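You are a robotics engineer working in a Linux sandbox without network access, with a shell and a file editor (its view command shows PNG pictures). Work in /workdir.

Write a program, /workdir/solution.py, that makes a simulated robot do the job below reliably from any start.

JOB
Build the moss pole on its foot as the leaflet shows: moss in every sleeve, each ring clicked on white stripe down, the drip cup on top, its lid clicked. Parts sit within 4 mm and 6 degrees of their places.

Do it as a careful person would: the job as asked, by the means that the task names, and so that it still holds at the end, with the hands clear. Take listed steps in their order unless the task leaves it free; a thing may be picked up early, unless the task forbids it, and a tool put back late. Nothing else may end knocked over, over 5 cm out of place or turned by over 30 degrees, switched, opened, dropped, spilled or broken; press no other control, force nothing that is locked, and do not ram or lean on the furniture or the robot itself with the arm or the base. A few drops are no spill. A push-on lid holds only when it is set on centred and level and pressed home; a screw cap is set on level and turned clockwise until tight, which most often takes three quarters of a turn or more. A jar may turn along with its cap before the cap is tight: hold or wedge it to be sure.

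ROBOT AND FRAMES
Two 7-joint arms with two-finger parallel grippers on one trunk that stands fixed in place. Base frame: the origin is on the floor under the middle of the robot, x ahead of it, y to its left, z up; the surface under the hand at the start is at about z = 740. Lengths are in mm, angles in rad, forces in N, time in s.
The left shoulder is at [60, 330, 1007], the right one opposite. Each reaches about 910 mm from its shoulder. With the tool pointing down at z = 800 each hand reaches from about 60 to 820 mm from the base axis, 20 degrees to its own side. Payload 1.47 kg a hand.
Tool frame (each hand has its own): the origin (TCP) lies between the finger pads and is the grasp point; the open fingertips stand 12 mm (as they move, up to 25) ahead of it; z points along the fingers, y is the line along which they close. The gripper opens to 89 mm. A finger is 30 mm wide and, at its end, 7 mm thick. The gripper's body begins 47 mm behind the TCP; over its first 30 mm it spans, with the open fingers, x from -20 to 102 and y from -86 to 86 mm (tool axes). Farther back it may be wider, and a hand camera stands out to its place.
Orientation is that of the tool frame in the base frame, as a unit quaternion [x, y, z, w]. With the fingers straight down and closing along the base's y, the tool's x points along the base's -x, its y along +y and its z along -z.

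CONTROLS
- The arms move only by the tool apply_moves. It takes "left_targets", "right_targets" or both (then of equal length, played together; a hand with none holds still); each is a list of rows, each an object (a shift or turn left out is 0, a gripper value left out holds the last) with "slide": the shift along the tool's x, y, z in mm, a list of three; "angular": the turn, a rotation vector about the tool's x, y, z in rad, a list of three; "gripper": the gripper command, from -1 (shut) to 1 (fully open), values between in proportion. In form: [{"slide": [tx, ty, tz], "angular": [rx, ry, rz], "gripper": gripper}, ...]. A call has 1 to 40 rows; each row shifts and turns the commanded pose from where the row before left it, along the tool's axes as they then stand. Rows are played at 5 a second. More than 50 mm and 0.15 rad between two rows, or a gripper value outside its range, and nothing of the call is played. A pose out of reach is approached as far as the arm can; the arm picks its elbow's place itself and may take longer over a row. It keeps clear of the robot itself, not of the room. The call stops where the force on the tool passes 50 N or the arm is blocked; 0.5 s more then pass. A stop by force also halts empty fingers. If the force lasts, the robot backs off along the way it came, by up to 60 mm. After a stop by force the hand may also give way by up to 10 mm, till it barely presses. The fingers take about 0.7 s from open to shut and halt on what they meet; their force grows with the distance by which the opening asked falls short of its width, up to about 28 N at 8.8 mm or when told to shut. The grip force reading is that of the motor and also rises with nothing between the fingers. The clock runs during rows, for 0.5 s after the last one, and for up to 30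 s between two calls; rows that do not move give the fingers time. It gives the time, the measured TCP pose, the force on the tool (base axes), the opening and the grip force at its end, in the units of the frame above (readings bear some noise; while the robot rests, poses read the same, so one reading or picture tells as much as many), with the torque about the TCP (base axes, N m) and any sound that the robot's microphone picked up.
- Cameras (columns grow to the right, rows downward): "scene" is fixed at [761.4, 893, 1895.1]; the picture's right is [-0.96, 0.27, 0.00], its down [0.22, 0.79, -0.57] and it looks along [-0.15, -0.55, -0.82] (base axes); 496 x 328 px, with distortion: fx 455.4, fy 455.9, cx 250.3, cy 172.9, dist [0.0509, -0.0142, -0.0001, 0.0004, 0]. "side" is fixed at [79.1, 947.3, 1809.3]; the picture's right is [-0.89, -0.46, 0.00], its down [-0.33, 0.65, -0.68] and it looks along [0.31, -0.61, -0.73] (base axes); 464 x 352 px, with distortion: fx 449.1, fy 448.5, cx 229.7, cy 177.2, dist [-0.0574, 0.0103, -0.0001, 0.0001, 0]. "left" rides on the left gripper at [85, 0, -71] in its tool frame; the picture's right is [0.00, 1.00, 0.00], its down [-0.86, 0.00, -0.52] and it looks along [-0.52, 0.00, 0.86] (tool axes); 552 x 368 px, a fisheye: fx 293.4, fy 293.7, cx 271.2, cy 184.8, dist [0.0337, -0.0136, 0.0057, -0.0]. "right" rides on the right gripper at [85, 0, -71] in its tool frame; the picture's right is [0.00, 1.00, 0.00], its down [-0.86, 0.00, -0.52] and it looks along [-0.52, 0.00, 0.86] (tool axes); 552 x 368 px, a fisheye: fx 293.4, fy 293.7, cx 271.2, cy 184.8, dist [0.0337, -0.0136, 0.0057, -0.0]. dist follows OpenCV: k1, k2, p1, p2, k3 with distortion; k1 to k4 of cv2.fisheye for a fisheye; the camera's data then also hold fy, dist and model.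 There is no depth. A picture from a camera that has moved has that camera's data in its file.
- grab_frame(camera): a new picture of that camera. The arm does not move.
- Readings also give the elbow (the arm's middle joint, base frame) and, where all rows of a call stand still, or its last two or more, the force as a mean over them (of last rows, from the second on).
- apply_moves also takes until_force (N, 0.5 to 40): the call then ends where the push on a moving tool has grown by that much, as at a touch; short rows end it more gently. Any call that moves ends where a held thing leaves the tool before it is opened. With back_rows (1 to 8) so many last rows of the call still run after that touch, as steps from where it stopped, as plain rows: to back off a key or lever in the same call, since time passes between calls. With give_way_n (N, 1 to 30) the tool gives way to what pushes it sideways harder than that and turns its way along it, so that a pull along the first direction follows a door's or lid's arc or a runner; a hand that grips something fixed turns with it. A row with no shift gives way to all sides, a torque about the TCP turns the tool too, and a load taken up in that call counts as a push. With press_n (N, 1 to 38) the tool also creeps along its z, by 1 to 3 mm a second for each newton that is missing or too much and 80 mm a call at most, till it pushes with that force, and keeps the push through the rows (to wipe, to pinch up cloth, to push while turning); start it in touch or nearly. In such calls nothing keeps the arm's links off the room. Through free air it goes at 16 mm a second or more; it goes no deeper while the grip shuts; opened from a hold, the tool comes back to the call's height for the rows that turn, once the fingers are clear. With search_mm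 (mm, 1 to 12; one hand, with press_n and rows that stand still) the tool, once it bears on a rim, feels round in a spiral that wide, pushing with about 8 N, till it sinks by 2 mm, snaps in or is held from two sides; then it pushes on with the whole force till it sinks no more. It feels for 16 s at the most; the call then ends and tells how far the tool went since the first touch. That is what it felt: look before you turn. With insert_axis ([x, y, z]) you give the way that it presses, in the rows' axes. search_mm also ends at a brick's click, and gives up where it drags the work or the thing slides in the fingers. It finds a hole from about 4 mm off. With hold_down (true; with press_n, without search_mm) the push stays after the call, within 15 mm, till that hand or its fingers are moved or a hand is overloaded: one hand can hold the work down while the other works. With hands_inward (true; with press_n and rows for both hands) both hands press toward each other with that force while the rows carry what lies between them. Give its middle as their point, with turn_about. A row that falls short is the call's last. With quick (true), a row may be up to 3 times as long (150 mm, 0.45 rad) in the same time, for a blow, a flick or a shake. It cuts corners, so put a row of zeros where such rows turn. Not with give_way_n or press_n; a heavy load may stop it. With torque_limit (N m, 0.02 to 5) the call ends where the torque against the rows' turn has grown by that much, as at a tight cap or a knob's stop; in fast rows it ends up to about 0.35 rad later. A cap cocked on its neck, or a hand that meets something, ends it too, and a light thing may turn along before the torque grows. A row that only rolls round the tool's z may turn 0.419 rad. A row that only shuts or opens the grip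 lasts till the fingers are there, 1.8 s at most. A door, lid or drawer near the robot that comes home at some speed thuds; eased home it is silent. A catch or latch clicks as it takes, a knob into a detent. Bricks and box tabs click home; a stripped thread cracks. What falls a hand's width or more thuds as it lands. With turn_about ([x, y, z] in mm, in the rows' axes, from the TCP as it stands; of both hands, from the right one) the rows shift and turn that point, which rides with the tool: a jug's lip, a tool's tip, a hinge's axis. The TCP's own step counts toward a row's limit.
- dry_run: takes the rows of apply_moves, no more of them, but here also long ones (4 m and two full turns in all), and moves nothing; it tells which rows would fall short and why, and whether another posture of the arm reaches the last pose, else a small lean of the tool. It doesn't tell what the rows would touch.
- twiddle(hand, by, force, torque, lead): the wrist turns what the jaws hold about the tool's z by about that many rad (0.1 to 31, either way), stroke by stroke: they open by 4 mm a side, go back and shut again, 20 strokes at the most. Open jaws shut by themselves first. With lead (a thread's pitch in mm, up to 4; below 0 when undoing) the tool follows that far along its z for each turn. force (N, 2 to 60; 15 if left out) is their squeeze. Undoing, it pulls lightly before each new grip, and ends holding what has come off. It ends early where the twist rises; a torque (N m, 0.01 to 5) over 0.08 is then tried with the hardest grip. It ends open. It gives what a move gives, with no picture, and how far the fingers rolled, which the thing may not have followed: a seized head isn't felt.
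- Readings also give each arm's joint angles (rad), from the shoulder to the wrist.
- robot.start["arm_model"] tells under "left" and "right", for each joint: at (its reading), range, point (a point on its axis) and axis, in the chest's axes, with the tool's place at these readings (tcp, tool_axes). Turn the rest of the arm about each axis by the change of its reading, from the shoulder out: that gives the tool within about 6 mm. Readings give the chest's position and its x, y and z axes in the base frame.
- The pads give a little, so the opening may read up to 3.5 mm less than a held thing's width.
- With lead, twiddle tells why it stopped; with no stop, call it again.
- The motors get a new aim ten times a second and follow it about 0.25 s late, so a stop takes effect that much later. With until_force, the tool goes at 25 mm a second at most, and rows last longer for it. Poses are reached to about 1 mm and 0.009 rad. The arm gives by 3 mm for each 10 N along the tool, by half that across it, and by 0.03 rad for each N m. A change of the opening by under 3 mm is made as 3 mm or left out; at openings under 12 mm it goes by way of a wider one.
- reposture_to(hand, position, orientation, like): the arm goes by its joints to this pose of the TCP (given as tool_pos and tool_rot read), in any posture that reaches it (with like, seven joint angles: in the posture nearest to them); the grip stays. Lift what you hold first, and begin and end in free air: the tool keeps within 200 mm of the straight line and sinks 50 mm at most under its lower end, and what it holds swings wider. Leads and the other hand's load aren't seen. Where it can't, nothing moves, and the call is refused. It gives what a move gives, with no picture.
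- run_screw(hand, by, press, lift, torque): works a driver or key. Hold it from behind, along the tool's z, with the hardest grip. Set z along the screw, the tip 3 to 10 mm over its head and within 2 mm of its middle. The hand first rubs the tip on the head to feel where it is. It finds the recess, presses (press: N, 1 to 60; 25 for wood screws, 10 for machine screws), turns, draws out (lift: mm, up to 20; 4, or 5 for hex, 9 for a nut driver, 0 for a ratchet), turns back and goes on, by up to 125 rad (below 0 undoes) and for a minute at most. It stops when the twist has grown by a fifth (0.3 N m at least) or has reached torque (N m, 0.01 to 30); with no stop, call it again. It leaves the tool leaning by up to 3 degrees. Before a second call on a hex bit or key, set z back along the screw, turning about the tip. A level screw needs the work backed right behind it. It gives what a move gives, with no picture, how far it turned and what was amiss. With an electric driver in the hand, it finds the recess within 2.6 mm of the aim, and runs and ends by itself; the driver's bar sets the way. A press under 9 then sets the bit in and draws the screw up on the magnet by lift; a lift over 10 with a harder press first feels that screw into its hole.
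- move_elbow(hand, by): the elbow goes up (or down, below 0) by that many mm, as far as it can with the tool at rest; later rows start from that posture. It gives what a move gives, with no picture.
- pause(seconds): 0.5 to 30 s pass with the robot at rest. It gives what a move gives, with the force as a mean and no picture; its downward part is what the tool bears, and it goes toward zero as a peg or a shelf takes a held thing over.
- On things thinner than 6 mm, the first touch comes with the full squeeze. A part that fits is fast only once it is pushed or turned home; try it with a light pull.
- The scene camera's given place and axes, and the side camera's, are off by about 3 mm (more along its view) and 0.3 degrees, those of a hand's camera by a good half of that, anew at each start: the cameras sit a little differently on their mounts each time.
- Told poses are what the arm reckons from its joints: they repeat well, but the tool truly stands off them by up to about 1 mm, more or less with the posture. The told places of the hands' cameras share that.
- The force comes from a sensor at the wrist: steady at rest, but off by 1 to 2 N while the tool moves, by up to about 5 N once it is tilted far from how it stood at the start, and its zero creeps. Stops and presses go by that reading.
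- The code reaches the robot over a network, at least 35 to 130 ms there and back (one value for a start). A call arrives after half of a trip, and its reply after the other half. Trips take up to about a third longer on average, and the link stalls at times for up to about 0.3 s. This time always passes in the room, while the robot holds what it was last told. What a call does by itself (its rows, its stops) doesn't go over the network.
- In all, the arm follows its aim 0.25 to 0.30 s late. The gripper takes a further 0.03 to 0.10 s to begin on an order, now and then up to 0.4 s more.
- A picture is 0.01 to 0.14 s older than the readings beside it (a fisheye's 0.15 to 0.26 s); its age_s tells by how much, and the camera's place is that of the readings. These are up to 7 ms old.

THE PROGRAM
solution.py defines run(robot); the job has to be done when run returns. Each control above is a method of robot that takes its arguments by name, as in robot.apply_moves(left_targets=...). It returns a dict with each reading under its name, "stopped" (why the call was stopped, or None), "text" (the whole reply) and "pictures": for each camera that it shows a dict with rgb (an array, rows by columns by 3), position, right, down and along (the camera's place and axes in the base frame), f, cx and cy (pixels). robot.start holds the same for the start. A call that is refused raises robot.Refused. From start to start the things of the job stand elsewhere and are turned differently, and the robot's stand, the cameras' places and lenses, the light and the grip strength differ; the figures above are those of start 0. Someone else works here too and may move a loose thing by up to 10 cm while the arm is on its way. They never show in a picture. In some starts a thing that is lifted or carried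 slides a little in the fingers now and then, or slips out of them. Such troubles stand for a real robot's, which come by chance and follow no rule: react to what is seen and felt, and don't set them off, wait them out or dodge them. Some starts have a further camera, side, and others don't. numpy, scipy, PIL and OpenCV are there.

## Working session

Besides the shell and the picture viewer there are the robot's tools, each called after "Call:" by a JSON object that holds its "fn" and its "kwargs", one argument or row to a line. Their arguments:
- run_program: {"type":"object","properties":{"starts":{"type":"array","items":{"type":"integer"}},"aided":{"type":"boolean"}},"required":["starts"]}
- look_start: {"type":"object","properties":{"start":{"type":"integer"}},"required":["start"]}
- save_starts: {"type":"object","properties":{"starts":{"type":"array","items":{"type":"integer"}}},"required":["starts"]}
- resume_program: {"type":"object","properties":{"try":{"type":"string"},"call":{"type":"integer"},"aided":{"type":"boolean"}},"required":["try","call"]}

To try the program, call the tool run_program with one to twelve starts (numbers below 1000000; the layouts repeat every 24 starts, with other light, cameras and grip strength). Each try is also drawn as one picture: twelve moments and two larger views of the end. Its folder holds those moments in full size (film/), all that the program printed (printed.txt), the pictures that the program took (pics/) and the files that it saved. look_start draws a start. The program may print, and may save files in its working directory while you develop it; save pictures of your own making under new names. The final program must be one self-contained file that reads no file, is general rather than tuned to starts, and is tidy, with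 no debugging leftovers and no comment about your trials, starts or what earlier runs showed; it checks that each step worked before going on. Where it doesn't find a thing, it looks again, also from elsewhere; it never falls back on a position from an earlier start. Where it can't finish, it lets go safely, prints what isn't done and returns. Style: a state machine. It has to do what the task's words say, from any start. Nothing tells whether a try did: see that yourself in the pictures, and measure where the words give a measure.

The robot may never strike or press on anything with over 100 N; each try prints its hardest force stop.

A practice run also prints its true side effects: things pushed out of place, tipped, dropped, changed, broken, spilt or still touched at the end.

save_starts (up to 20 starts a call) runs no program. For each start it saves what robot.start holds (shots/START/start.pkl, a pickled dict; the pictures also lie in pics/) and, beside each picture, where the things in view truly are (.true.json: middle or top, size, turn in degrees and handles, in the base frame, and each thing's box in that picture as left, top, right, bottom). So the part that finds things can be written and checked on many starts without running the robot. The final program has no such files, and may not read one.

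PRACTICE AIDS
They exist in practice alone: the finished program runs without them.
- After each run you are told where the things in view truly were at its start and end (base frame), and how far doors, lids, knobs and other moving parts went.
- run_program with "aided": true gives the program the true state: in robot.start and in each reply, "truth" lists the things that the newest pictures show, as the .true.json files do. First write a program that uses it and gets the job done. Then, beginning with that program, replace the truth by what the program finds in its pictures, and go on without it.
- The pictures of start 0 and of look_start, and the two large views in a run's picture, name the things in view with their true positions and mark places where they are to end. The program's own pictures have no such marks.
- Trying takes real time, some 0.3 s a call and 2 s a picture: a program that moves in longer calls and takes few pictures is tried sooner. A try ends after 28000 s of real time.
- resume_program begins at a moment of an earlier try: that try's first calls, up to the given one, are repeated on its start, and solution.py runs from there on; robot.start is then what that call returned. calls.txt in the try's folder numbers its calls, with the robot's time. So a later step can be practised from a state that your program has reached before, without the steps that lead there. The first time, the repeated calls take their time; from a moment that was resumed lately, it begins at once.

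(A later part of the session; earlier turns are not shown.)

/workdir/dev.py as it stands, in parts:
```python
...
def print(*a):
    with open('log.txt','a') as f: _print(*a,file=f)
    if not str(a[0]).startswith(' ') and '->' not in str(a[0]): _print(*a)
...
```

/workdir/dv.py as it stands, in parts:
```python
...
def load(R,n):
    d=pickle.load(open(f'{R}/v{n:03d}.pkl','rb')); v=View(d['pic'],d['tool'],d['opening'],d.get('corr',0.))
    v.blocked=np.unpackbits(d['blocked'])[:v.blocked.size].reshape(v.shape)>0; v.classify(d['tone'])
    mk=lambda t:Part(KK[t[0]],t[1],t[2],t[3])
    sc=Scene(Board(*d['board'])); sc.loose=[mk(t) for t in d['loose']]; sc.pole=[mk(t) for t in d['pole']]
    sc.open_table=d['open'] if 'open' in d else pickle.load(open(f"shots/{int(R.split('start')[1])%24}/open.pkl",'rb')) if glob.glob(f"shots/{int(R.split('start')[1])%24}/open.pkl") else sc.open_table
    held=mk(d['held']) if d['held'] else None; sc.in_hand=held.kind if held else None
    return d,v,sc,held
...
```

Call:
{"fn": "run_program", "kwargs": {
  "starts": [46,38,66,102,88,136],
  "aided": true
}}

```text
start 46: the program ran to its end; ended at 433 s after 266 calls; force stops 0; side effects: none; picture: runs/031_start46/film.png
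truly, at the start (base frame, mm): cast pole foot middle [488.0, 59.0, 763.0], turned 24.0 degrees; black mesh sleeve middle [615.0, 319.0, 791.0], turned -73.0 degrees; pressed moss core middle [333.0, -29.0, 788.0], turned -151.0 degrees; black mesh sleeve middle [617.0, 405.0, 791.0], turned -53.0 degrees; pressed moss core middle [363.0, 97.0, 788.0], turned -50.0 degrees; black mesh sleeve middle [495.0, 423.0, 791.0], turned -128.0 degrees; pressed moss core middle [352.0, 405.0, 788.0], turned 169.0 degrees; white drip cup middle [611.0, -87.0, 774.0], turned 52.0 degrees; green joining ring middle [359.0, -157.0, 763.0], turned -3.0 degrees; green joining ring middle [320.0, -336.0, 762.0], turned 67.0 degrees; green joining ring middle [417.0, -259.0, 763.0], turned 13.0 degrees; blue drip lid middle [551.0, -284.0, 762.0], turned -156.0 degrees; moss pole kit board middle [487.0, 49.0, 744.0], turned -90.0 degrees
truly, at the end (base frame, mm): cast pole foot middle [488.0, 59.0, 763.0], turned 24.0 degrees; black mesh sleeve middle [489.0, 60.0, 803.0], turned -105.0 degrees; pressed moss core middle [489.0, 60.0, 803.0], turned -157.0 degrees; black mesh sleeve middle [489.0, 60.0, 891.0], turned -114.0 degrees; pressed moss core middle [489.0, 61.0, 891.0], turned -93.0 degrees; black mesh sleeve middle [489.0, 61.0, 979.0], turned 157.0 degrees; pressed moss core middle [489.0, 60.0, 979.0], turned -177.0 degrees; white drip cup middle [488.0, 60.0, 1050.0], turned 22.0 degrees; green joining ring middle [489.0, 60.0, 851.0], turned 40.0 degrees; green joining ring middle [489.0, 61.0, 1027.0], turned 140.0 degrees; green joining ring middle [489.0, 60.0, 939.0], turned 42.0 degrees; blue drip lid middle [488.0, 60.0, 1082.0], turned -156.0 degrees
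Step 11: the pole's top is not to be seen.
The moss pole is built.

start 38: the program ran to its end; ended at 502 s after 293 calls; force stops 0; side effects: none; picture: runs/031_start38/film.png
truly, at the start (base frame, mm): cast pole foot middle [323.0, -69.0, 763.0], turned 32.0 degrees; black mesh sleeve middle [377.0, 424.0, 764.0], turned -179.0 degrees; pressed moss core middle [279.0, 315.0, 788.0], turned -44.0 degrees; black mesh sleeve middle [224.0, 235.0, 791.0], turned -157.0 degrees; pressed moss core middle [508.0, 152.0, 788.0], turned 38.0 degrees; black mesh sleeve middle [323.0, 193.0, 791.0], turned -120.0 degrees; pressed moss core middle [226.0, 121.0, 788.0], turned -84.0 degrees; white drip cup middle [308.0, -463.0, 774.0], turned -179.0 degrees; green joining ring middle [249.0, -208.0, 763.0], turned 140.0 degrees; green joining ring middle [493.0, -233.0, 763.0], turned 179.0 degrees; green joining ring middle [213.0, -386.0, 762.0], turned -50.0 degrees; blue drip lid middle [398.0, -373.0, 762.0], turned -68.0 degrees; moss pole kit board middle [380.0, -60.0, 744.0], turned -90.0 degrees; moss pole leaflet middle [689.0, -263.0, 873.0], turned -87.0 degrees
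truly, at the end (base frame, mm): cast pole foot middle [323.0, -69.0, 763.0], turned 32.0 degrees; black mesh sleeve middle [323.0, -69.0, 979.0], turned 175.0 degrees; pressed moss core middle [323.0, -70.0, 979.0], turned -109.0 degrees; black mesh sleeve middle [323.0, -69.0, 891.0], turned 147.0 degrees; pressed moss core middle [322.0, -70.0, 891.0], turned -19.0 degrees; black mesh sleeve middle [323.0, -69.0, 803.0], turned -178.0 degrees; pressed moss core middle [323.0, -69.0, 803.0], turned -90.0 degrees; white drip cup middle [323.0, -69.0, 1050.0], turned -26.0 degrees; green joining ring middle [323.0, -69.0, 851.0], turned 173.0 degrees; green joining ring middle [323.0, -69.0, 939.0], turned -178.0 degrees; green joining ring middle [323.0, -69.0, 1027.0], turned -78.0 degrees; blue drip lid middle [323.0, -69.0, 1082.0], turned 7.0 degrees
Step 10: the part or the pole has shifted.
Step 10: the cup cannot go on the pole as it is held.
The moss pole is built.

start 66: the program ran to its end; ended at 456 s after 270 calls; force stops 0; side effects: none; picture: runs/031_start66/film.png
truly, at the start (base frame, mm): cast pole foot middle [513.0, -178.0, 763.0], turned -76.0 degrees; black mesh sleeve middle [549.0, -31.0, 791.0], turned -154.0 degrees; pressed moss core middle [610.0, 179.0, 788.0], turned 13.0 degrees; black mesh sleeve middle [352.0, 299.0, 791.0], turned 11.0 degrees; pressed moss core middle [584.0, 265.0, 788.0], turned -141.0 degrees; black mesh sleeve middle [476.0, 193.0, 791.0], turned -125.0 degrees; pressed moss core middle [336.0, 217.0, 788.0], turned 73.0 degrees; white drip cup middle [305.0, -359.0, 770.0], turned 99.0 degrees; green joining ring middle [552.0, -357.0, 763.0], turned -80.0 degrees; green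 joining ring middle [354.0, -102.0, 763.0], turned 47.0 degrees; green joining ring middle [348.0, -474.0, 763.0], turned -66.0 degrees; blue drip lid middle [552.0, -476.0, 762.0], turned 28.0 degrees; moss pole kit board middle [475.0, -112.0, 744.0], turned -89.0 degrees
truly, at the end (base frame, mm): cast pole foot middle [513.0, -178.0, 763.0], turned -76.0 degrees; black mesh sleeve middle [513.0, -178.0, 803.0], turned 179.0 degrees; pressed moss core middle [512.0, -177.0, 891.0], turned -91.0 degrees; black mesh sleeve middle [513.0, -178.0, 979.0], turned -78.0 degrees; pressed moss core middle [513.0, -179.0, 979.0], turned 125.0 degrees; black mesh sleeve middle [513.0, -178.0, 891.0], turned -154.0 degrees; pressed moss core middle [513.0, -179.0, 803.0], turned 36.0 degrees; white drip cup middle [513.0, -178.0, 1050.0], turned 158.0 degrees; green joining ring middle [513.0, -178.0, 851.0], turned -49.0 degrees; green joining ring middle [513.0, -178.0, 939.0], turned 49.0 degrees; green joining ring middle [513.0, -178.0, 1027.0], turned 11.0 degrees; blue drip lid middle [513.0, -178.0, 1082.0], turned 58.0 degrees
Step 2: the hand met something on its way down.
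The moss pole is built.

start 102: the program ran to its end; ended at 398 s after 256 calls; force stops 0; side effects: none; picture: runs/031_start102/film.png
truly, at the start (base frame, mm): cast pole foot middle [505.0, -62.0, 763.0], turned -114.0 degrees; black mesh sleeve middle [373.0, -3.0, 791.0], turned 162.0 degrees; pressed moss core middle [387.0, 74.0, 788.0], turned -25.0 degrees; black mesh sleeve middle [628.0, -12.0, 791.0], turned 97.0 degrees; pressed moss core middle [415.0, 142.0, 788.0], turned 150.0 degrees; black mesh sleeve middle [501.0, 295.0, 791.0], turned 122.0 degrees; pressed moss core middle [363.0, 223.0, 788.0], turned -47.0 degrees; white drip cup middle [622.0, 73.0, 774.0], turned -168.0 degrees; green joining ring middle [423.0, -216.0, 763.0], turned -136.0 degrees; green joining ring middle [347.0, -75.0, 763.0], turned -3.0 degrees; green joining ring middle [329.0, -408.0, 763.0], turned 88.0 degrees; blue drip lid middle [568.0, -340.0, 762.0], turned 17.0 degrees; moss pole kit board middle [481.0, -39.0, 744.0], turned -91.0 degrees
truly, at the end (base frame, mm): cast pole foot middle [505.0, -62.0, 763.0], turned -114.0 degrees; black mesh sleeve middle [505.0, -61.0, 891.0], turned 101.0 degrees; pressed moss core middle [505.0, -61.0, 803.0], turned -39.0 degrees; black mesh sleeve middle [505.0, -62.0, 803.0], turned 96.0 degrees; pressed moss core middle [505.0, -62.0, 891.0], turned 122.0 degrees; black mesh sleeve middle [505.0, -62.0, 979.0], turned 16.0 degrees; pressed moss core middle [505.0, -62.0, 979.0], turned -80.0 degrees; white drip cup middle [505.0, -62.0, 1050.0], turned 161.0 degrees; green joining ring middle [505.0, -62.0, 851.0], turned -121.0 degrees; green joining ring middle [505.0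, -61.0, 939.0], turned -5.0 degrees; green joining ring middle [505.0, -62.0, 1027.0], turned -169.0 degrees; blue drip lid middle [505.0, -62.0, 1082.0], turned 13.0 degrees
The moss pole is built.

start 88: the program ran to its end; ended at 472 s after 291 calls; force stops 0; side effects: none; picture: runs/031_start88/film.png
truly, at the start (base frame, mm): cast pole foot middle [434.0, -201.0, 763.0], turned 81.0 degrees; black mesh sleeve middle [569.0, 89.0, 791.0], turned 81.0 degrees; pressed moss core middle [291.0, 48.0, 788.0], turned 36.0 degrees; black mesh sleeve middle [416.0, -1.0, 791.0], turned 162.0 degrees; pressed moss core middle [288.0, 295.0, 788.0], turned -47.0 degrees; black mesh sleeve middle [492.0, 194.0, 791.0], turned -104.0 degrees; pressed moss core middle [490.0, 45.0, 788.0], turned -122.0 degrees; white drip cup middle [306.0, -150.0, 774.0], turned 10.0 degrees; green joining ring middle [318.0, -60.0, 763.0], turned 26.0 degrees; green joining ring middle [310.0, -378.0, 763.0], turned 171.0 degrees; green joining ring middle [349.0, -478.0, 763.0], turned -134.0 degrees; blue drip lid middle [555.0, -408.0, 762.0], turned -116.0 degrees; moss pole kit board middle [430.0, -110.0, 744.0], turned -90.0 degrees
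truly, at the end (base frame, mm): cast pole foot middle [434.0, -201.0, 763.0], turned 81.0 degrees; black mesh sleeve middle [434.0, -201.0, 803.0], turned 20.0 degrees; pressed moss core middle [434.0, -202.0, 891.0], turned 25.0 degrees; black mesh sleeve middle [434.0, -201.0, 979.0], turned 146.0 degrees; pressed moss core middle [435.0, -201.0, 979.0], turned -58.0 degrees; black mesh sleeve middle [434.0, -201.0, 891.0], turned -133.0 degrees; pressed moss core middle [435.0, -201.0, 803.0], turned -177.0 degrees; white drip cup middle [434.0, -201.0, 1050.0], turned -20.0 degrees; green joining ring middle [434.0, -201.0, 851.0], turned 40.0 degrees; green joining ring middle [434.0, -201.0, 1027.0], turned -175.0 degrees; green joining ring middle [434.0, -201.0, 939.0], turned -93.0 degrees; blue drip lid middle [434.0, -201.0, 1082.0], turned -97.0 degrees
Step 4: the sleeve has slipped out of the fingers.
The moss pole is built.

start 136: the program ran to its end; ended at 425 s after 269 calls; force stops 0; side effects: none; picture: runs/031_start136/film.png
truly, at the start (base frame, mm): cast pole foot middle [434.0, -201.0, 763.0], turned 81.0 degrees; black mesh sleeve middle [569.0, 89.0, 791.0], turned 81.0 degrees; pressed moss core middle [291.0, 48.0, 788.0], turned 36.0 degrees; black mesh sleeve middle [416.0, -1.0, 791.0], turned 162.0 degrees; pressed moss core middle [288.0, 295.0, 788.0], turned -47.0 degrees; black mesh sleeve middle [492.0, 194.0, 791.0], turned -104.0 degrees; pressed moss core middle [490.0, 45.0, 788.0], turned -122.0 degrees; white drip cup middle [306.0, -150.0, 774.0], turned 10.0 degrees; green joining ring middle [318.0, -60.0, 763.0], turned 26.0 degrees; green joining ring middle [310.0, -378.0, 763.0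], turned 171.0 degrees; green joining ring middle [349.0, -478.0, 763.0], turned -134.0 degrees; blue drip lid middle [555.0, -408.0, 762.0], turned -116.0 degrees; moss pole kit board middle [430.0, -110.0, 744.0], turned -90.0 degrees
truly, at the end (base frame, mm): cast pole foot middle [434.0, -201.0, 763.0], turned 81.0 degrees; black mesh sleeve middle [435.0, -201.0, 803.0], turned 18.0 degrees; pressed moss core middle [435.0, -200.0, 803.0], turned 18.0 degrees; black mesh sleeve middle [434.0, -200.0, 891.0], turned -171.0 degrees; pressed moss core middle [436.0, -200.0, 979.0], turned -61.0 degrees; black mesh sleeve middle [435.0, -200.0, 979.0], turned -103.0 degrees; pressed moss core middle [434.0, -199.0, 891.0], turned -170.0 degrees; white drip cup middle [435.0, -200.0, 1050.0], turned -20.0 degrees; green joining ring middle [435.0, -201.0, 851.0], turned -80.0 degrees; green joining ring middle [434.0, -200.0, 939.0], turned -128.0 degrees; green joining ring middle [435.0, -200.0, 1027.0], turned -103.0 degrees; blue drip lid middle [435.0, -200.0, 1082.0], turned -131.0 degrees
Step 2: the moss is not between the fingers.
Step 2: the moss is not where it was seen.
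The moss pole is built.
```

```bash
cd /workdir && tail -22 runs/030_start5/log.txt | cut -c1-260; echo; tail -14 runs/031_start46/log.txt | cut -c1-260; echo; grep -B4 -A4 "met something" runs/031_start66/log.txt | cut -c1-260
```

```text
 366.7 v44 aim->SEAT cpu0.1  held[0.6, 1.0, 42.1] tilt-0.7 w53.3 c-2.6 qh0.99 n2 rim[501.0, -171.0, 1041.1] qs1.00 seat[500.8, -172.0, 1067.2]
      !371.6 right at [500.5, -171.8, 1069.5] F[0.0, -0.2, 0.3] w53.3  the force on the tool changed by as much as was asked []
 372.8 v44 seat->CHECK cpu0.0  at[500.5, -171.8, 1069.5] snapped=False
 376.2 v45 check->CHOOSE cpu0.1 cup[501.1, -170.4, 1050.3]/0 q0.96
  TRUE [0.4, 0.5, 0.0] [('foot', [499.0, -172.0, 763.0], 0), ('sleeve', [499.0, -172.0, 803.0], 0), ('sleeve', [499.0, -171.0, 891.0], 0), ('sleeve', [499.0, -171.0, 979.0], 0)]
 380.2 v45 choose->APPROACH cpu1.1 right lid[569.5, -512.4, 762.5]/0 relay=False cost11.1 z[0.0, 0.0, -1.0] q[-1.1, 0.5, 0.8, 1.9, -0.4, 1.0, -1.6]
 386.0 v46 approach->GRASP cpu0.1 lid[572.6, -516.5, 762.5]/0
 390.2 v47 grasp->CARRY cpu0.1 lid[572.3, -518.8, 762.2]/2 q0.94 held[-2.2, 0.0, 40.5] tilt-1.7 w17.7 c-2.6
 391.8 v47 carry->AIM cpu0.1 
Step 11: the part or the pole has shifted.
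 392.9 v48 aim->CARRY cpu0.5  held[1.0, 1.6, 42.9] tilt-10.6 w17.7 c-2.6 qh0.72 n38 rim[501.7, -170.5, 1075.1] qs0.98 seat[500.8, -172.0, 1067.2]
 396.8 v48 carry->AIM cpu0.2 
 399.5 v49 aim->SEAT cpu0.1  held[0.1, 1.1, 41.1] tilt-9.0 w17.1 c-2.5 qh0.80 n2 rim[501.0, -172.6, 1075.1] qs1.00 seat[498.3, -166.7, 1108.7]
      !403.8 right at [498.9, -165.9, 1109.4] F[0.0, -0.4, 0.3] w17.1  the force on the tool changed by as much as was asked []
      !406.9 right at [499.1, -165.7, 1108.4] F[0.3, -0.4, 3.6] w17.1  the force on the tool changed by as much as was asked ['heard: pop']
      !407.8 right at [498.5, -165.9, 1108.8] F[-0.3, -0.1, 4.8] w17.1 None ['heard: snap']
 409.3 v49 seat->CHECK cpu0.0  at[498.7, -166.8, 1109.1] snapped=True
 412.6 v50 check->CHOOSE cpu0.1 lid[503.7, -180.9, 1082.5]/0 q0.87
  TRUE [2.9, -9.3, 0.0] [('foot', [499.0, -172.0, 763.0], 0), ('sleeve', [499.0, -172.0, 803.0], 0), ('sleeve', [499.0, -172.0, 891.0], 0), ('sleeve', [499.0, -172.0, 979.0], 0)]
 412.6 v50 choose->FINISH cpu0.0 
The moss pole is built.
 418.1 v50 finish->None cpu0.0 

Step 11: the pole's top is not to be seen.
 379.6 v47 aim->SURVEY cpu0.6  held[1.0, -0.3, 38.5] tilt0.1 w17.7 c1.1 qh0.80 n42 rimNone qs0.32 seat[493.8, 62.3, 1071.6]
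 409.1 v51 survey->CARRY cpu0.4 board[488.0, 48.0] foot[490.1, 59.2, 763.0]/0 sleeve[490.1, 59.2, 803.5]/0 moss[490.1, 59.2, 803.5]/0 ring[490.1, 59.2, 850.5]/0 sleeve[490.1, 59.2, 891.5]/0 moss[490.1, 59.2, 891.5]/0 ring[490.1, 59.2, 938.5]/0 sleeve[490.1, 59
      reposture right True [375.0, -112.0, 1253.0] [-0.03, 0.01, 0.84, 1.19, -0.31, 2.11, 1.32] [0.2, 0.01, -0.2, -0.01, -0.0, 0.01, 0.0]
 414.8 v51 carry->AIM cpu0.2 
 417.5 v52 aim->SEAT cpu0.1  held[1.1, -0.9, 38.2] tilt0.1 w17.7 c1.0 qh0.91 n6 rim[489.8, 60.8, 1075.0] qs0.29 seat[488.6, 59.9, 1106.2]
      !421.7 right at [488.1, 59.7, 1108.0] F[-0.3, -0.2, 1.4] w17.7  the force on the tool changed by as much as was asked []
      !424.9 right at [487.2, 61.9, 1105.7] F[-0.3, -0.4, 23.5] w17.7 None ['heard: snap']
      push end [487.2, 61.9, 1105.7] F[-0.3, -0.4, 23.5]
 427.2 v52 seat->CHECK cpu0.0  at[487.8, 60.3, 1105.2] snapped=True
 430.6 v53 check->CHOOSE cpu0.1 lid[489.0, 60.6, 1081.9]/0 q0.82
 430.6 v53 choose->FINISH cpu0.0 
The moss pole is built.
 433.3 v53 finish->None cpu0.0 

  51.7 v7 seat->CHECK cpu0.0  at[512.7, -179.8, 838.8] snapped=False
  55.0 v8 check->CHOOSE cpu0.2 sleeve[514.4, -178.7, 803.1]/0 q0.73
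  63.8 v8 choose->APPROACH cpu3.1 left moss[610.7, 179.7, 788.5]/0 relay=False cost11.2 z[0.0, 0.0, -1.0] q[-0.4, 0.5, 0.8, 1.7, -0.4, 1.1, 1.3]
      !68.3 left at [610.5, 180.0, 847.7] F[-0.4, 0.0, 1.1] w66.0  the force on the tool changed by as much as was asked []
Step 2: the hand met something on its way down.
  70.8 v9 approach->CHOOSE cpu0.1 moss[610.3, 179.9, 788.5]/0
  81.8 v9 choose->APPROACH cpu3.0 right moss[335.2, 217.7, 788.5]/0 relay=False cost12.2 z[0.0, 0.0, -1.0] q[1.6, 0.7, -0.7, 1.5, 0.5, 1.2, 2.4]
  87.1 v10 approach->GRASP cpu0.1 moss[337.5, 217.3, 788.5]/0
  91.1 v11 grasp->CARRY cpu0.1 moss[337.7, 216.9, 788.5]/1 q0.83 held[0.5, 0.0, 80.4] tilt0.6 w39.9 c-0.9
```

```bash
cd /workdir && python - <<'E'
import pickle
for n in (47,48,49,50):
    d=pickle.load(open(f'runs/030_start5/v{n:03d}.pkl','rb')); print(n,d['tool'][:3,3].round(1),[(t['name'].split()[-1],t['centre'],t['tilt'],t['foot_top_z']) for t in d['truth'] if t['name'].split()[-1] in('lid','cup')])
for n in (9,10):
    d=pickle.load(open(f'runs/031_start66/v{n:03d}.pkl','rb')); print(n,d['tool'][:3,3].round(1),[(t['name'].split()[-1],t['centre'],t['tilt']) for t in d['truth'] if t['name'].split()[-1] in('core',)])
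E
python dv.py 30:5 or 47 48 49 50
```

```text
47 [ 573.  -516.1  789.3] [('cup', [499.0, -171.0, 1050.0], 0, [1025.0, 1075.0]), ('lid', [571.0, -515.0, 762.0], 0, [749.0, 776.0])]
48 [ 551.8 -184.5 1140.6] [('cup', [499.0, -171.0, 1050.0], 0, [1025.0, 1075.0]), ('lid', [552.0, -184.0, 1114.0], 2, [1099.0, 1129.0])]
49 [ 513.3 -213.4 1142.7] [('cup', [499.0, -171.0, 1050.0], 0, [1025.0, 1075.0]), ('lid', [514.0, -217.0, 1119.0], 10, [1099.0, 1139.0])]
50 [ 498.3 -166.1 1143.3] [('cup', [500.0, -172.0, 1050.0], 0, [1025.0, 1075.0]), ('lid', [500.0, -172.0, 1085.0], 8, [1066.0, 1104.0])]
9 [610.8 180.1 889.2] [('core', [610.0, 179.0, 788.0], 0), ('core', [584.0, 265.0, 788.0], 0), ('core', [336.0, 217.0, 788.0], 0)]
10 [336.1 216.8 890.1] [('core', [564.0, 212.0, 788.0], 0), ('core', [584.0, 265.0, 788.0], 0), ('core', [336.0, 217.0, 788.0], 0)]
```

View /workdir/v/a.png

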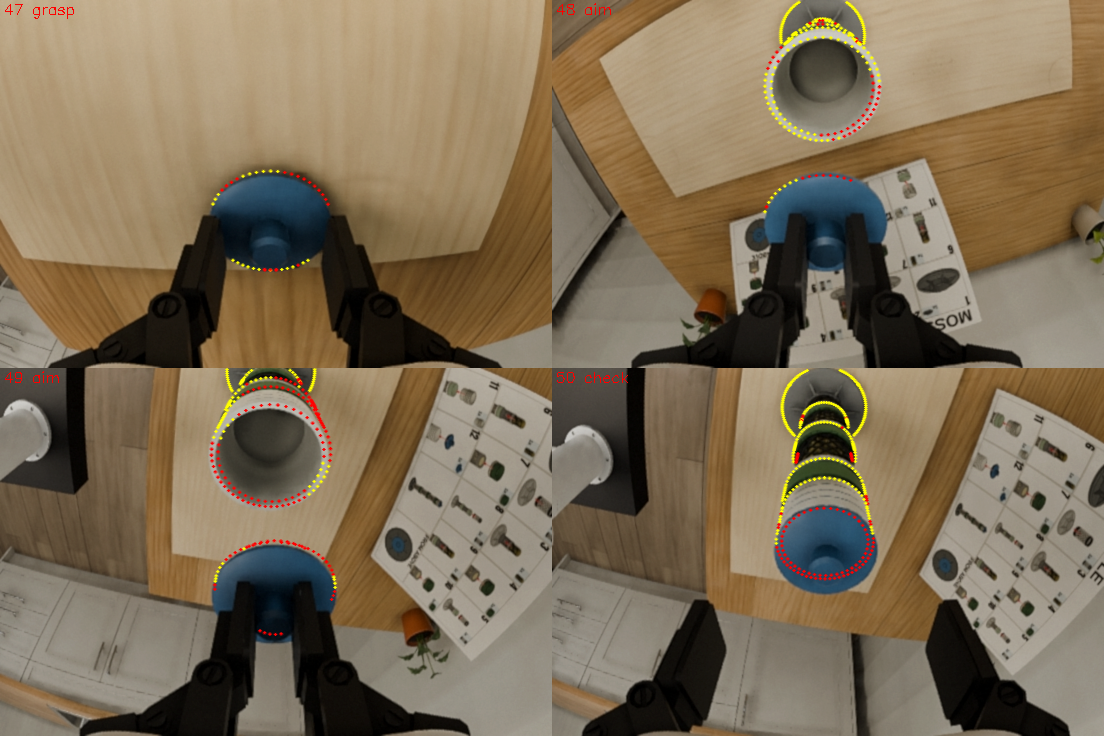

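```bash
cd /workdir && wc -l src/* && cat src/g_build.py
```

```text
   24 src/00_head.py
  173 src/a2_parts.py
   63 src/a_geom.py
   89 src/b_arm.py
  332 src/c_vision.py
  285 src/d_scene.py
  103 src/e_hand.py
  382 src/f_plan.py
  429 src/g_build.py
 1880 total
# --------------------------------------------------------------------------------------------
# The job
# --------------------------------------------------------------------------------------------

TOUCH_FORCE = 5.0
FIRM_FORCE = 10.0
CLICK_FORCE = 25.0
PRESS_FORCES = (30.0, 38.0)
MOST_SETBACKS = 14  # for one step of the leaflet
VIEWPOINTS = ((380, 200), (330, 460), (500, 330), (300, 280), (480, 90), (480, 500))


class State(Enum):
    SURVEY = auto()
    CHOOSE = auto()
    APPROACH = auto()
    GRASP = auto()
    CARRY = auto()
    AIM = auto()
    SEAT = auto()
    CHECK = auto()
    STRAIGHTEN = auto()
    PRESS = auto()
    SET_DOWN = auto()
    RECOVER = auto()
    FINISH = auto()
    GIVE_UP = auto()


class Builder:
    """The state machine. Each state has a method of its name that returns the next state."""

    def __init__(self, robot):
        self.hands = [Hand(robot, name) for name in HANDS]
        self.scene = Scene(Board(np.array([450.0, -40.0]), np.eye(2)))
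        self.planner = Planner(self.scene, self.hands)
        self.first_views = [(hand, View(robot.start["pictures"][hand.name], hand.tool, hand.opening))
                            for hand in self.hands]
        for hand, view in self.first_views:
            self.block_robot(hand, view)
        self.plan = self.hand = self.rim = self.seat_pose = self.seated = self.askew = None
        self.setbacks = self.repairs = self.unfound = 0
        self.felt_seated = False
        self.trouble, self.doubts = "", []

    def run(self):
        state = State.SURVEY
        while state is not None:
            state = getattr(self, state.name.lower())()

    def setback(self, trouble, state):
        """Notes what went wrong and goes back to a state, unless that has happened too often."""
        print(f"Step {len(self.scene.pole)}: {trouble}.")
        self.trouble, self.setbacks = trouble, self.setbacks + 1
        if self.hand:
            self.planner.mishaps.append((self.hand, self.hand.tool))
        return state if self.setbacks <= MOST_SETBACKS else State.GIVE_UP

    def doubt(self, what):
        self.doubts.append(f"the {self.scene.steps_left[0].name} of step {len(self.scene.pole)} {what}")

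    def count_step(self):
        self.scene.pole.append(self.scene.next_place())
        self.planner.mishaps.clear()
        self.setbacks = self.repairs = 0
        self.felt_seated = False

    # Looking and moving

    def block_robot(self, hand, view):
        other = self.planner.other(hand)
        centres, radii = arm_balls(other.arm, other.joints[None], other.opening, other.held)
        view.block_balls(centres[0], radii + 12)

    def classify(self, hand, view):
        held = [hand.held.moved(hand.tool)] if hand.held else []
        hand.board_tone = view.board_tone(self.scene.board, self.scene.parts + held, hand.board_tone)
        view.classify(hand.board_tone)

    def look(self, hand):
        view = hand.look()
        self.block_robot(hand, view)
        view.block_solid(self.scene.leaflet_distance)
        self.classify(hand, view)
        return view

    def find_table(self, taken):
        """Finds the board and the open table round it in the views that the hands have taken."""
        scene, views = self.scene, [view for _, view in taken]
        for _ in range(2):
            for hand, view in taken:
                self.classify(hand, view)
            scene.board = find_board(views) or scene.board
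        scene.open_table = find_open_table(views, scene.board)
        for view in views:
            view.block_solid(scene.leaflet_distance)

    def go(self, hand, posture):
        """Takes a hand to a posture by a clear way; tells whether it got there."""
        for _ in range(3):
            if np.abs(hand.joints - posture).max() < 0.05:
                return True
            start = hand.joints
            for way in islice(self.planner.ways(hand, posture), 8):
                if all(hand.reposture(waypoint) and not hand.lost_load for waypoint in way):
                    return True
                if hand.lost_load:
                    return False
                if np.abs(hand.joints - start).max() > 0.05:
                    break
            else:
                return False
        return False

    def park(self, hand):
        parked = self.planner.parked[hand]
        return self.go(hand, parked) or (hand.rise(60) and self.go(hand, parked))

    def go_to_stop(self, stops):
        """Takes the working hand to the best of the stops that it can get to."""
        hand = self.hand
        if stops is not None:
            costs = stops.costs + carry_time(hand.joints, stops.postures)
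            for index in np.argsort(costs)[:min(np.isfinite(costs).sum(), 6)]:
                if self.go(hand, stops.postures[index]):
                    return stops.tools[index]
                if hand.lost_load:
                    break
        return None

    def measure_load(self, view):
        """Finds how the held part sits in the fingers, and hides it in the view."""
        hand, slack = self.hand, (4, 4, 4, 0.08)
        part, quality = fit(hand.held.moved(hand.tool), [view], slack=slack)
        if quality < 0.8:
            pad = fingertip(hand.opening) * UP
            for down, aside, tilt in product((0, -6, 6, 13), (-7, 0, 7), (-0.22, 0, 0.22)):
                swing = turn([0, 1, 0], tilt)
                guess = hand.held.moved(pose(pad - swing @ pad + [aside, 0, down], swing))
                other, other_quality = fit(guess.moved(hand.tool), [view], slack=(8, 8, 8, 0.15))
                if other_quality > quality + 0.15:
                    part, quality = other, other_quality
        if quality > 0.45:
            held = part.moved(np.linalg.inv(hand.tool))
            hand.held = held.centred(held.middle, unit(held.axis * [1, 0, 1]))
        view.blocked |= view.parts_mask([hand.held.moved(hand.tool)], grow=3)

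    def measure_rim(self, view):
        """Where this view shows the middle of the rim that takes the next part; None if it does not."""
        socket = self.scene.socket
        seen = self.scene.find_on_pole(socket, view)
        return seen and view.in_line(seen.top, socket.top[2] + self.hand.calibrate(view, seen, socket))

    def let_go(self):
        self.hand.grip(finger_opening(self.hand.held_width))
        self.hand.held = self.scene.in_hand = None

    def put_down(self, tool):
        """Lowers the held part to that pose of the tool, or until it touches, and lets go."""
        hand = self.hand
        hand.slide((shifted(tool, 60 * UP), 10), (shifted(tool, 8 * UP), 5), (shifted(tool, -8 * UP), 2),
                   until_force=TOUCH_FORCE)
        self.scene.loose.append(self.scene.rested(hand.held.moved(hand.tool)))
        self.let_go()
        hand.rise(self.planner.hover_heights(hand.aim))
        hand.grip(FULL_OPENING)

    def downward(self):
        return (-UP @ self.hand.tool[:3, :3]).tolist()

    # The states

    def survey(self):
        """Looks over the table from one viewpoint after another until everything is found."""
        scene, taken, self.first_views = self.scene, self.first_views, []
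        for count, (x, y) in enumerate(VIEWPOINTS, 1):
            for hand in sorted(self.hands, key=lambda h: h.arm.outward * h.tool[1, 3]):
                if self.go(hand, self.planner.viewpoint(hand, x, y, 1130 if len(scene.pole) < 8 else 1170)):
                    taken.append((hand, self.look(hand)))
            views = [view for _, view in taken]
            if count == 1:
                continue
            if not scene.pole:
                self.find_table(taken)
            if scene.find_foot(views):
                scene.loose = []
                scene.find_missing(views, margin=170.0 if count == 2 else 400.0)
                if scene.unfound == 0:
                    break
        self.unfound = scene.unfound
        if not scene.pole:
            return self.setback("the foot is not to be seen", State.GIVE_UP)
        if self.hand and self.hand.held:
            return State.CARRY
        if self.felt_seated and scene.missing(scene.steps_left[0]) > 0:
            self.doubt("was felt to seat and is nowhere else, but was not seen in its place")
            self.count_step()
            return State.CHOOSE
        self.felt_seated = False
        if not any(part.kind is scene.steps_left[0] for part in scene.loose):
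            return self.setback(f"no {scene.steps_left[0].name} is to be seen", State.GIVE_UP)
        return State.CHOOSE

    def choose(self):
        """Picks a hand, a part and a grasp, and takes the hand over that part."""
        if not self.scene.steps_left:
            return State.FINISH
        if self.scene.unfound > self.unfound:
            return State.SURVEY
        self.unfound = self.scene.unfound
        for plan in self.planner.choices():
            if self.park(self.planner.other(plan.hand)) and self.go(plan.hand, plan.posture):
                self.plan, self.hand = plan, plan.hand
                return State.APPROACH
        return self.setback(f"there is no clear way to a {self.scene.steps_left[0].name}", State.SURVEY)

    def approach(self):
        """Looks at the part from close by and brings the open fingers down round it."""
        hand, plan = self.hand, self.plan
        self.scene.update(self.look(hand), wanted=self.scene.nearest(plan.part))
        part = self.scene.nearest(plan.part)
        if part is None or np.linalg.norm(part.middle - plan.part.middle) > 20:
            return self.setback(f"the {plan.part.kind.name} is not where it was seen", State.CHOOSE)
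        grasp, opening = plan.grasp_of(part), finger_opening(plan.width)
        if (angle_between(part.axis, plan.part.axis) > 0.15
                or not self.planner.can_slide(hand, grasp, opening, [part])):
            return self.setback(f"the {part.kind.name} needs another grasp", State.CHOOSE)
        self.plan = replace(plan, part=part, grasp=grasp)
        above = shifted(grasp, (hand.aim[2, 3] - grasp[2, 3]) * UP)
        if not hand.slide((above, 10), (grasp, 10), opening=opening, until_force=TOUCH_FORCE):
            hand.slide((above, 20), opening=opening)
            hand.grip(FULL_OPENING)
            return self.setback("the hand met something on its way down", State.CHOOSE)
        return State.GRASP

    def grasp(self):
        """Closes the fingers if the part is still between them, and lifts it."""
        hand, part = self.hand, self.plan.part
        hover = self.planner.hover_heights(self.plan.grasp)
        view, rest = self.look(hand), self.scene.rested(part)
        seen, quality = fit(part, [view], self.scene.others(part), slack=(8, 8, 4, 0.12))
        if quality > 0.4 and seen.is_near(part, aside=7, above=8, turned=0.15):
            hand.grip(0)
            if abs(hand.opening - self.plan.width) < 4.5:
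                if rest.lean < 0.02:
                    seen = seen.moved(pose(-hand.calibrate(view, seen, rest) * UP))
                held = seen.moved(np.linalg.inv(hand.tool))
                hand.held = held.centred(held.middle * [1, 0, 1], unit(held.axis * [1, 0, 1]))
                hand.held_width, hand.snapped = hand.opening, False
                self.scene.loose.remove(part)
                self.scene.in_hand = part.kind
                hand.rise(CLEAR_HEIGHT - part.lowest)
                return State.RECOVER if hand.lost_load else State.SET_DOWN if self.plan.relay else State.CARRY
            hand.grip(finger_opening(self.plan.width))
        elif quality > GOOD_FIT:
            self.scene.loose[self.scene.loose.index(part)] = self.scene.rested(seen)
        hand.rise(hover)
        hand.grip(FULL_OPENING)
        return self.setback(f"the {part.kind.name} is not between the fingers", State.APPROACH)

    def carry(self):
        """Takes the held part to where it and the pole's top are both in view."""
        hand = self.hand
        if hand.fits_on_pole and self.park(self.planner.other(hand)):
            if self.go_to_stop(self.planner.pole_stops(hand, hand.held)) is not None:
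                return State.AIM
        if hand.lost_load:
            return State.RECOVER
        return self.setback(f"the {hand.held.kind.name} cannot go on the pole as it is held", State.SET_DOWN)

    def aim(self):
        """Measures the held part and the pole in one picture, and lines the one up over the other."""
        hand, scene = self.hand, self.scene
        view, expected = self.look(hand), scene.socket
        if hand.lost_load:
            return State.RECOVER
        self.measure_load(view)
        scene.update(view)
        self.rim = self.measure_rim(view)
        if self.rim is None:
            return self.setback("the pole's top is not to be seen", State.SURVEY)
        scene.move_pole((self.rim - scene.socket.top) * [1, 1, 0])
        held = hand.held.moved(hand.tool)
        if np.linalg.norm(scene.socket.top - expected.top) > 15 or held.lean > 0.12 or not hand.fits_on_pole:
            return self.setback("the part or the pole has shifted", State.CARRY)
        axes = turn_onto(held.axis, UP) @ hand.tool[:3, :3]
        self.seat_pose = pose(self.rim - held.kind.sink * UP - axes @ hand.held.base, axes)
        hand.slide((shifted(self.seat_pose, (held.kind.sink + LOOK_GAP - 5) * UP), 15))
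        return State.RECOVER if hand.lost_load else State.SEAT

    def seat(self):
        """Lowers the part into the pole, feels for the opening if need be, and pushes it home."""
        hand, kind = self.hand, self.hand.held.kind

        def height():
            return hand.tool[2, 3] - self.seat_pose[2, 3] - kind.drop

        def caught(highest):
            return not free and not hand.lost_load and 4 < height() < highest

        def lower(start, *stages, force=TOUCH_FORCE):
            legs = [(shifted(start, (left - height()) * UP), step) for left, step in stages]
            return hand.slide(*legs, until_force=force)

        hand.rest()
        amiss = (self.rim - hand.held.moved(hand.tool).base) * [1, 1, 0]
        rim, end = kind.sink - kind.drop, 0.0 if kind.drop else -9.0
        stages = (height() - 3, 5), (rim + 4, 5), (max(rim - 6, 0), 2), (end, 3)
        free = lower(shifted(hand.aim, amiss), *stages)
        if caught(rim + 6):
            free = lower(hand.aim, (end, 2), force=FIRM_FORCE)
        if caught(rim + 6):
            hand.play([{}] * 3, press_n=FIRM_FORCE - 1, search_mm=4, insert_axis=self.downward())
            hand.aim = hand.tool
        if caught(rim - 2):
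            free = lower(hand.aim, (end, 2), force=FIRM_FORCE)
        if hand.lost_load:
            return State.RECOVER
        if height() > 4 or (free and not kind.drop):
            hand.rise(rim + LOOK_GAP - height())
            return self.setback(f"the {kind.name} did not find its seat", State.CARRY)
        if kind.clicks and not hand.snapped:
            touching = hand.aim
            lower(touching, (height() - 18, 1.5), force=CLICK_FORCE)
            hand.slide((shifted(touching, (hand.tool[2, 3] - touching[2, 3]) * UP), 10))
        self.let_go()
        self.felt_seated = True
        return State.CHECK

    def check(self):
        """Draws the hand back and looks whether the part sits on the pole."""
        hand, place = self.hand, self.scene.next_place()
        for _ in range(2):
            hand.rise(max(place.top[2] + 50 - hand.aim[2, 3], 30))
            hand.grip(FULL_OPENING)
            view = self.look(hand)
            self.seated = self.scene.find_seated(view)
            if self.seated:
                break
        else:
            return self.setback(f"the {place.kind.name} is not seen in its place", State.SURVEY)
        self.askew = view.in_line(self.seated.top, place.top[2]) - place.top
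        if place.kind is SLEEVE and np.linalg.norm(self.askew) > 3.5 and self.repairs < 3:
            return State.STRAIGHTEN
        if place.kind.clicks and not hand.snapped:
            if self.repairs < len(PRESS_FORCES):
                return State.PRESS
            self.doubt("was not heard to click")
        self.count_step()
        self.scene.update(view)
        return State.CHOOSE

    def straighten(self):
        """Takes a sleeve that leans in its seat by its top, and pushes it upright and home."""
        hand, axes = self.hand, self.hand.tool[:3, :3]
        hold = self.scene.next_place().at(SLEEVE.finger_floor + 9)
        upright = pose(hold - fingertip(SLEEVE.width) * axes[:, 2], axes)
        grasp = shifted(upright, self.askew)
        if hand.slide((shifted(grasp, 45 * UP), 10), (grasp, 10), until_force=TOUCH_FORCE):
            hand.grip(0)
            hand.slide((upright, 2), (shifted(upright, -12 * UP), 2), until_force=FIRM_FORCE)
            hand.grip(finger_opening(SLEEVE.width))
        self.repairs += 1
        return State.CHECK

    def press(self):
        """Pushes a ring home on its shelf, or the lid on its knob, with the shut fingers."""
        hand, place = self.hand, self.scene.next_place()
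        height = place.at(RING_SHELF[1])[2] if place.kind is RING else place.top[2]
        axes = hand.tool[:3, :3]
        touching = pose(np.append(self.seated.top[:2], height + 3) - fingertip(0) * axes[:, 2], axes)
        above = shifted(touching, (place.top[2] + 12 - height) * UP)
        hand.grip(0)
        hand.slide((above, 10), (shifted(touching, 4 * UP), 3), (shifted(touching, -26 * UP), 1.5),
                   until_force=PRESS_FORCES[self.repairs])
        hand.slide((above, 10))
        self.repairs += 1
        return State.CHECK

    def set_down(self):
        """Stands the held part on a free spot of the board, to take it anew."""
        hand = self.hand
        tool = self.go_to_stop(self.planner.spot_stops(hand, hand.held, hand.held_width))
        if hand.lost_load:
            return State.RECOVER
        if tool is None:
            return self.setback(f"there is no room to put the {hand.held.kind.name} down", State.GIVE_UP)
        planned, view = hand.held.moved(tool), self.look(hand)
        self.measure_load(view)
        self.scene.update(view)
        axes = turn_onto(tool[:3, :3] @ hand.held.axis, planned.axis) @ tool[:3, :3]
        tool = pose(planned.middle - axes @ hand.held.middle, axes)
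        if (min(part.distance(planned.middle) for part in self.scene.parts) < planned.kind.radius + 15
                or not self.planner.can_slide(hand, tool, hand.opening, [])):
            return self.setback("the spot is not free", State.SET_DOWN)
        self.put_down(tool)
        self.scene.update(self.look(hand))
        self.setbacks += 1
        return State.CHOOSE if self.setbacks <= MOST_SETBACKS else State.GIVE_UP

    def recover(self):
        """Opens the empty hand and looks for the part that has left it, on the pole if it was over that."""
        hand, part = self.hand, self.hand.held.moved(self.hand.tool)
        over_pole = (np.hypot(*(part.base - self.scene.socket.top)[:2]) < 90
                     and part.kind is self.scene.steps_left[0])
        self.let_go()
        hand.rise(max(CLEAR_HEIGHT + 60 - hand.aim[2, 3], 20))
        hand.grip(FULL_OPENING)
        return self.setback(f"the {part.kind.name} has slipped out of the fingers",
                            State.CHECK if over_pole else State.SURVEY)

    def finish(self):
        for hand in self.hands:
            self.park(hand)
        print("Not sure: " + "; ".join(self.doubts) + "." if self.doubts else "The moss pole is built.")

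    def give_up(self):
        """Puts back what is held, takes the hands away and tells what is left to do."""
        if self.hand and self.hand.held:
            self.go(self.hand, self.plan.posture)
            self.put_down(shifted(self.hand.aim, (self.plan.grasp[2, 3] - self.hand.aim[2, 3]) * UP))
        for hand in self.hands:
            self.park(hand)
        left = ", ".join(kind.name for kind in self.scene.steps_left)
        print(f"Not done, because {self.trouble}. Still to go on the pole: {left}.")


def run(robot):
    Builder(robot).run()
```

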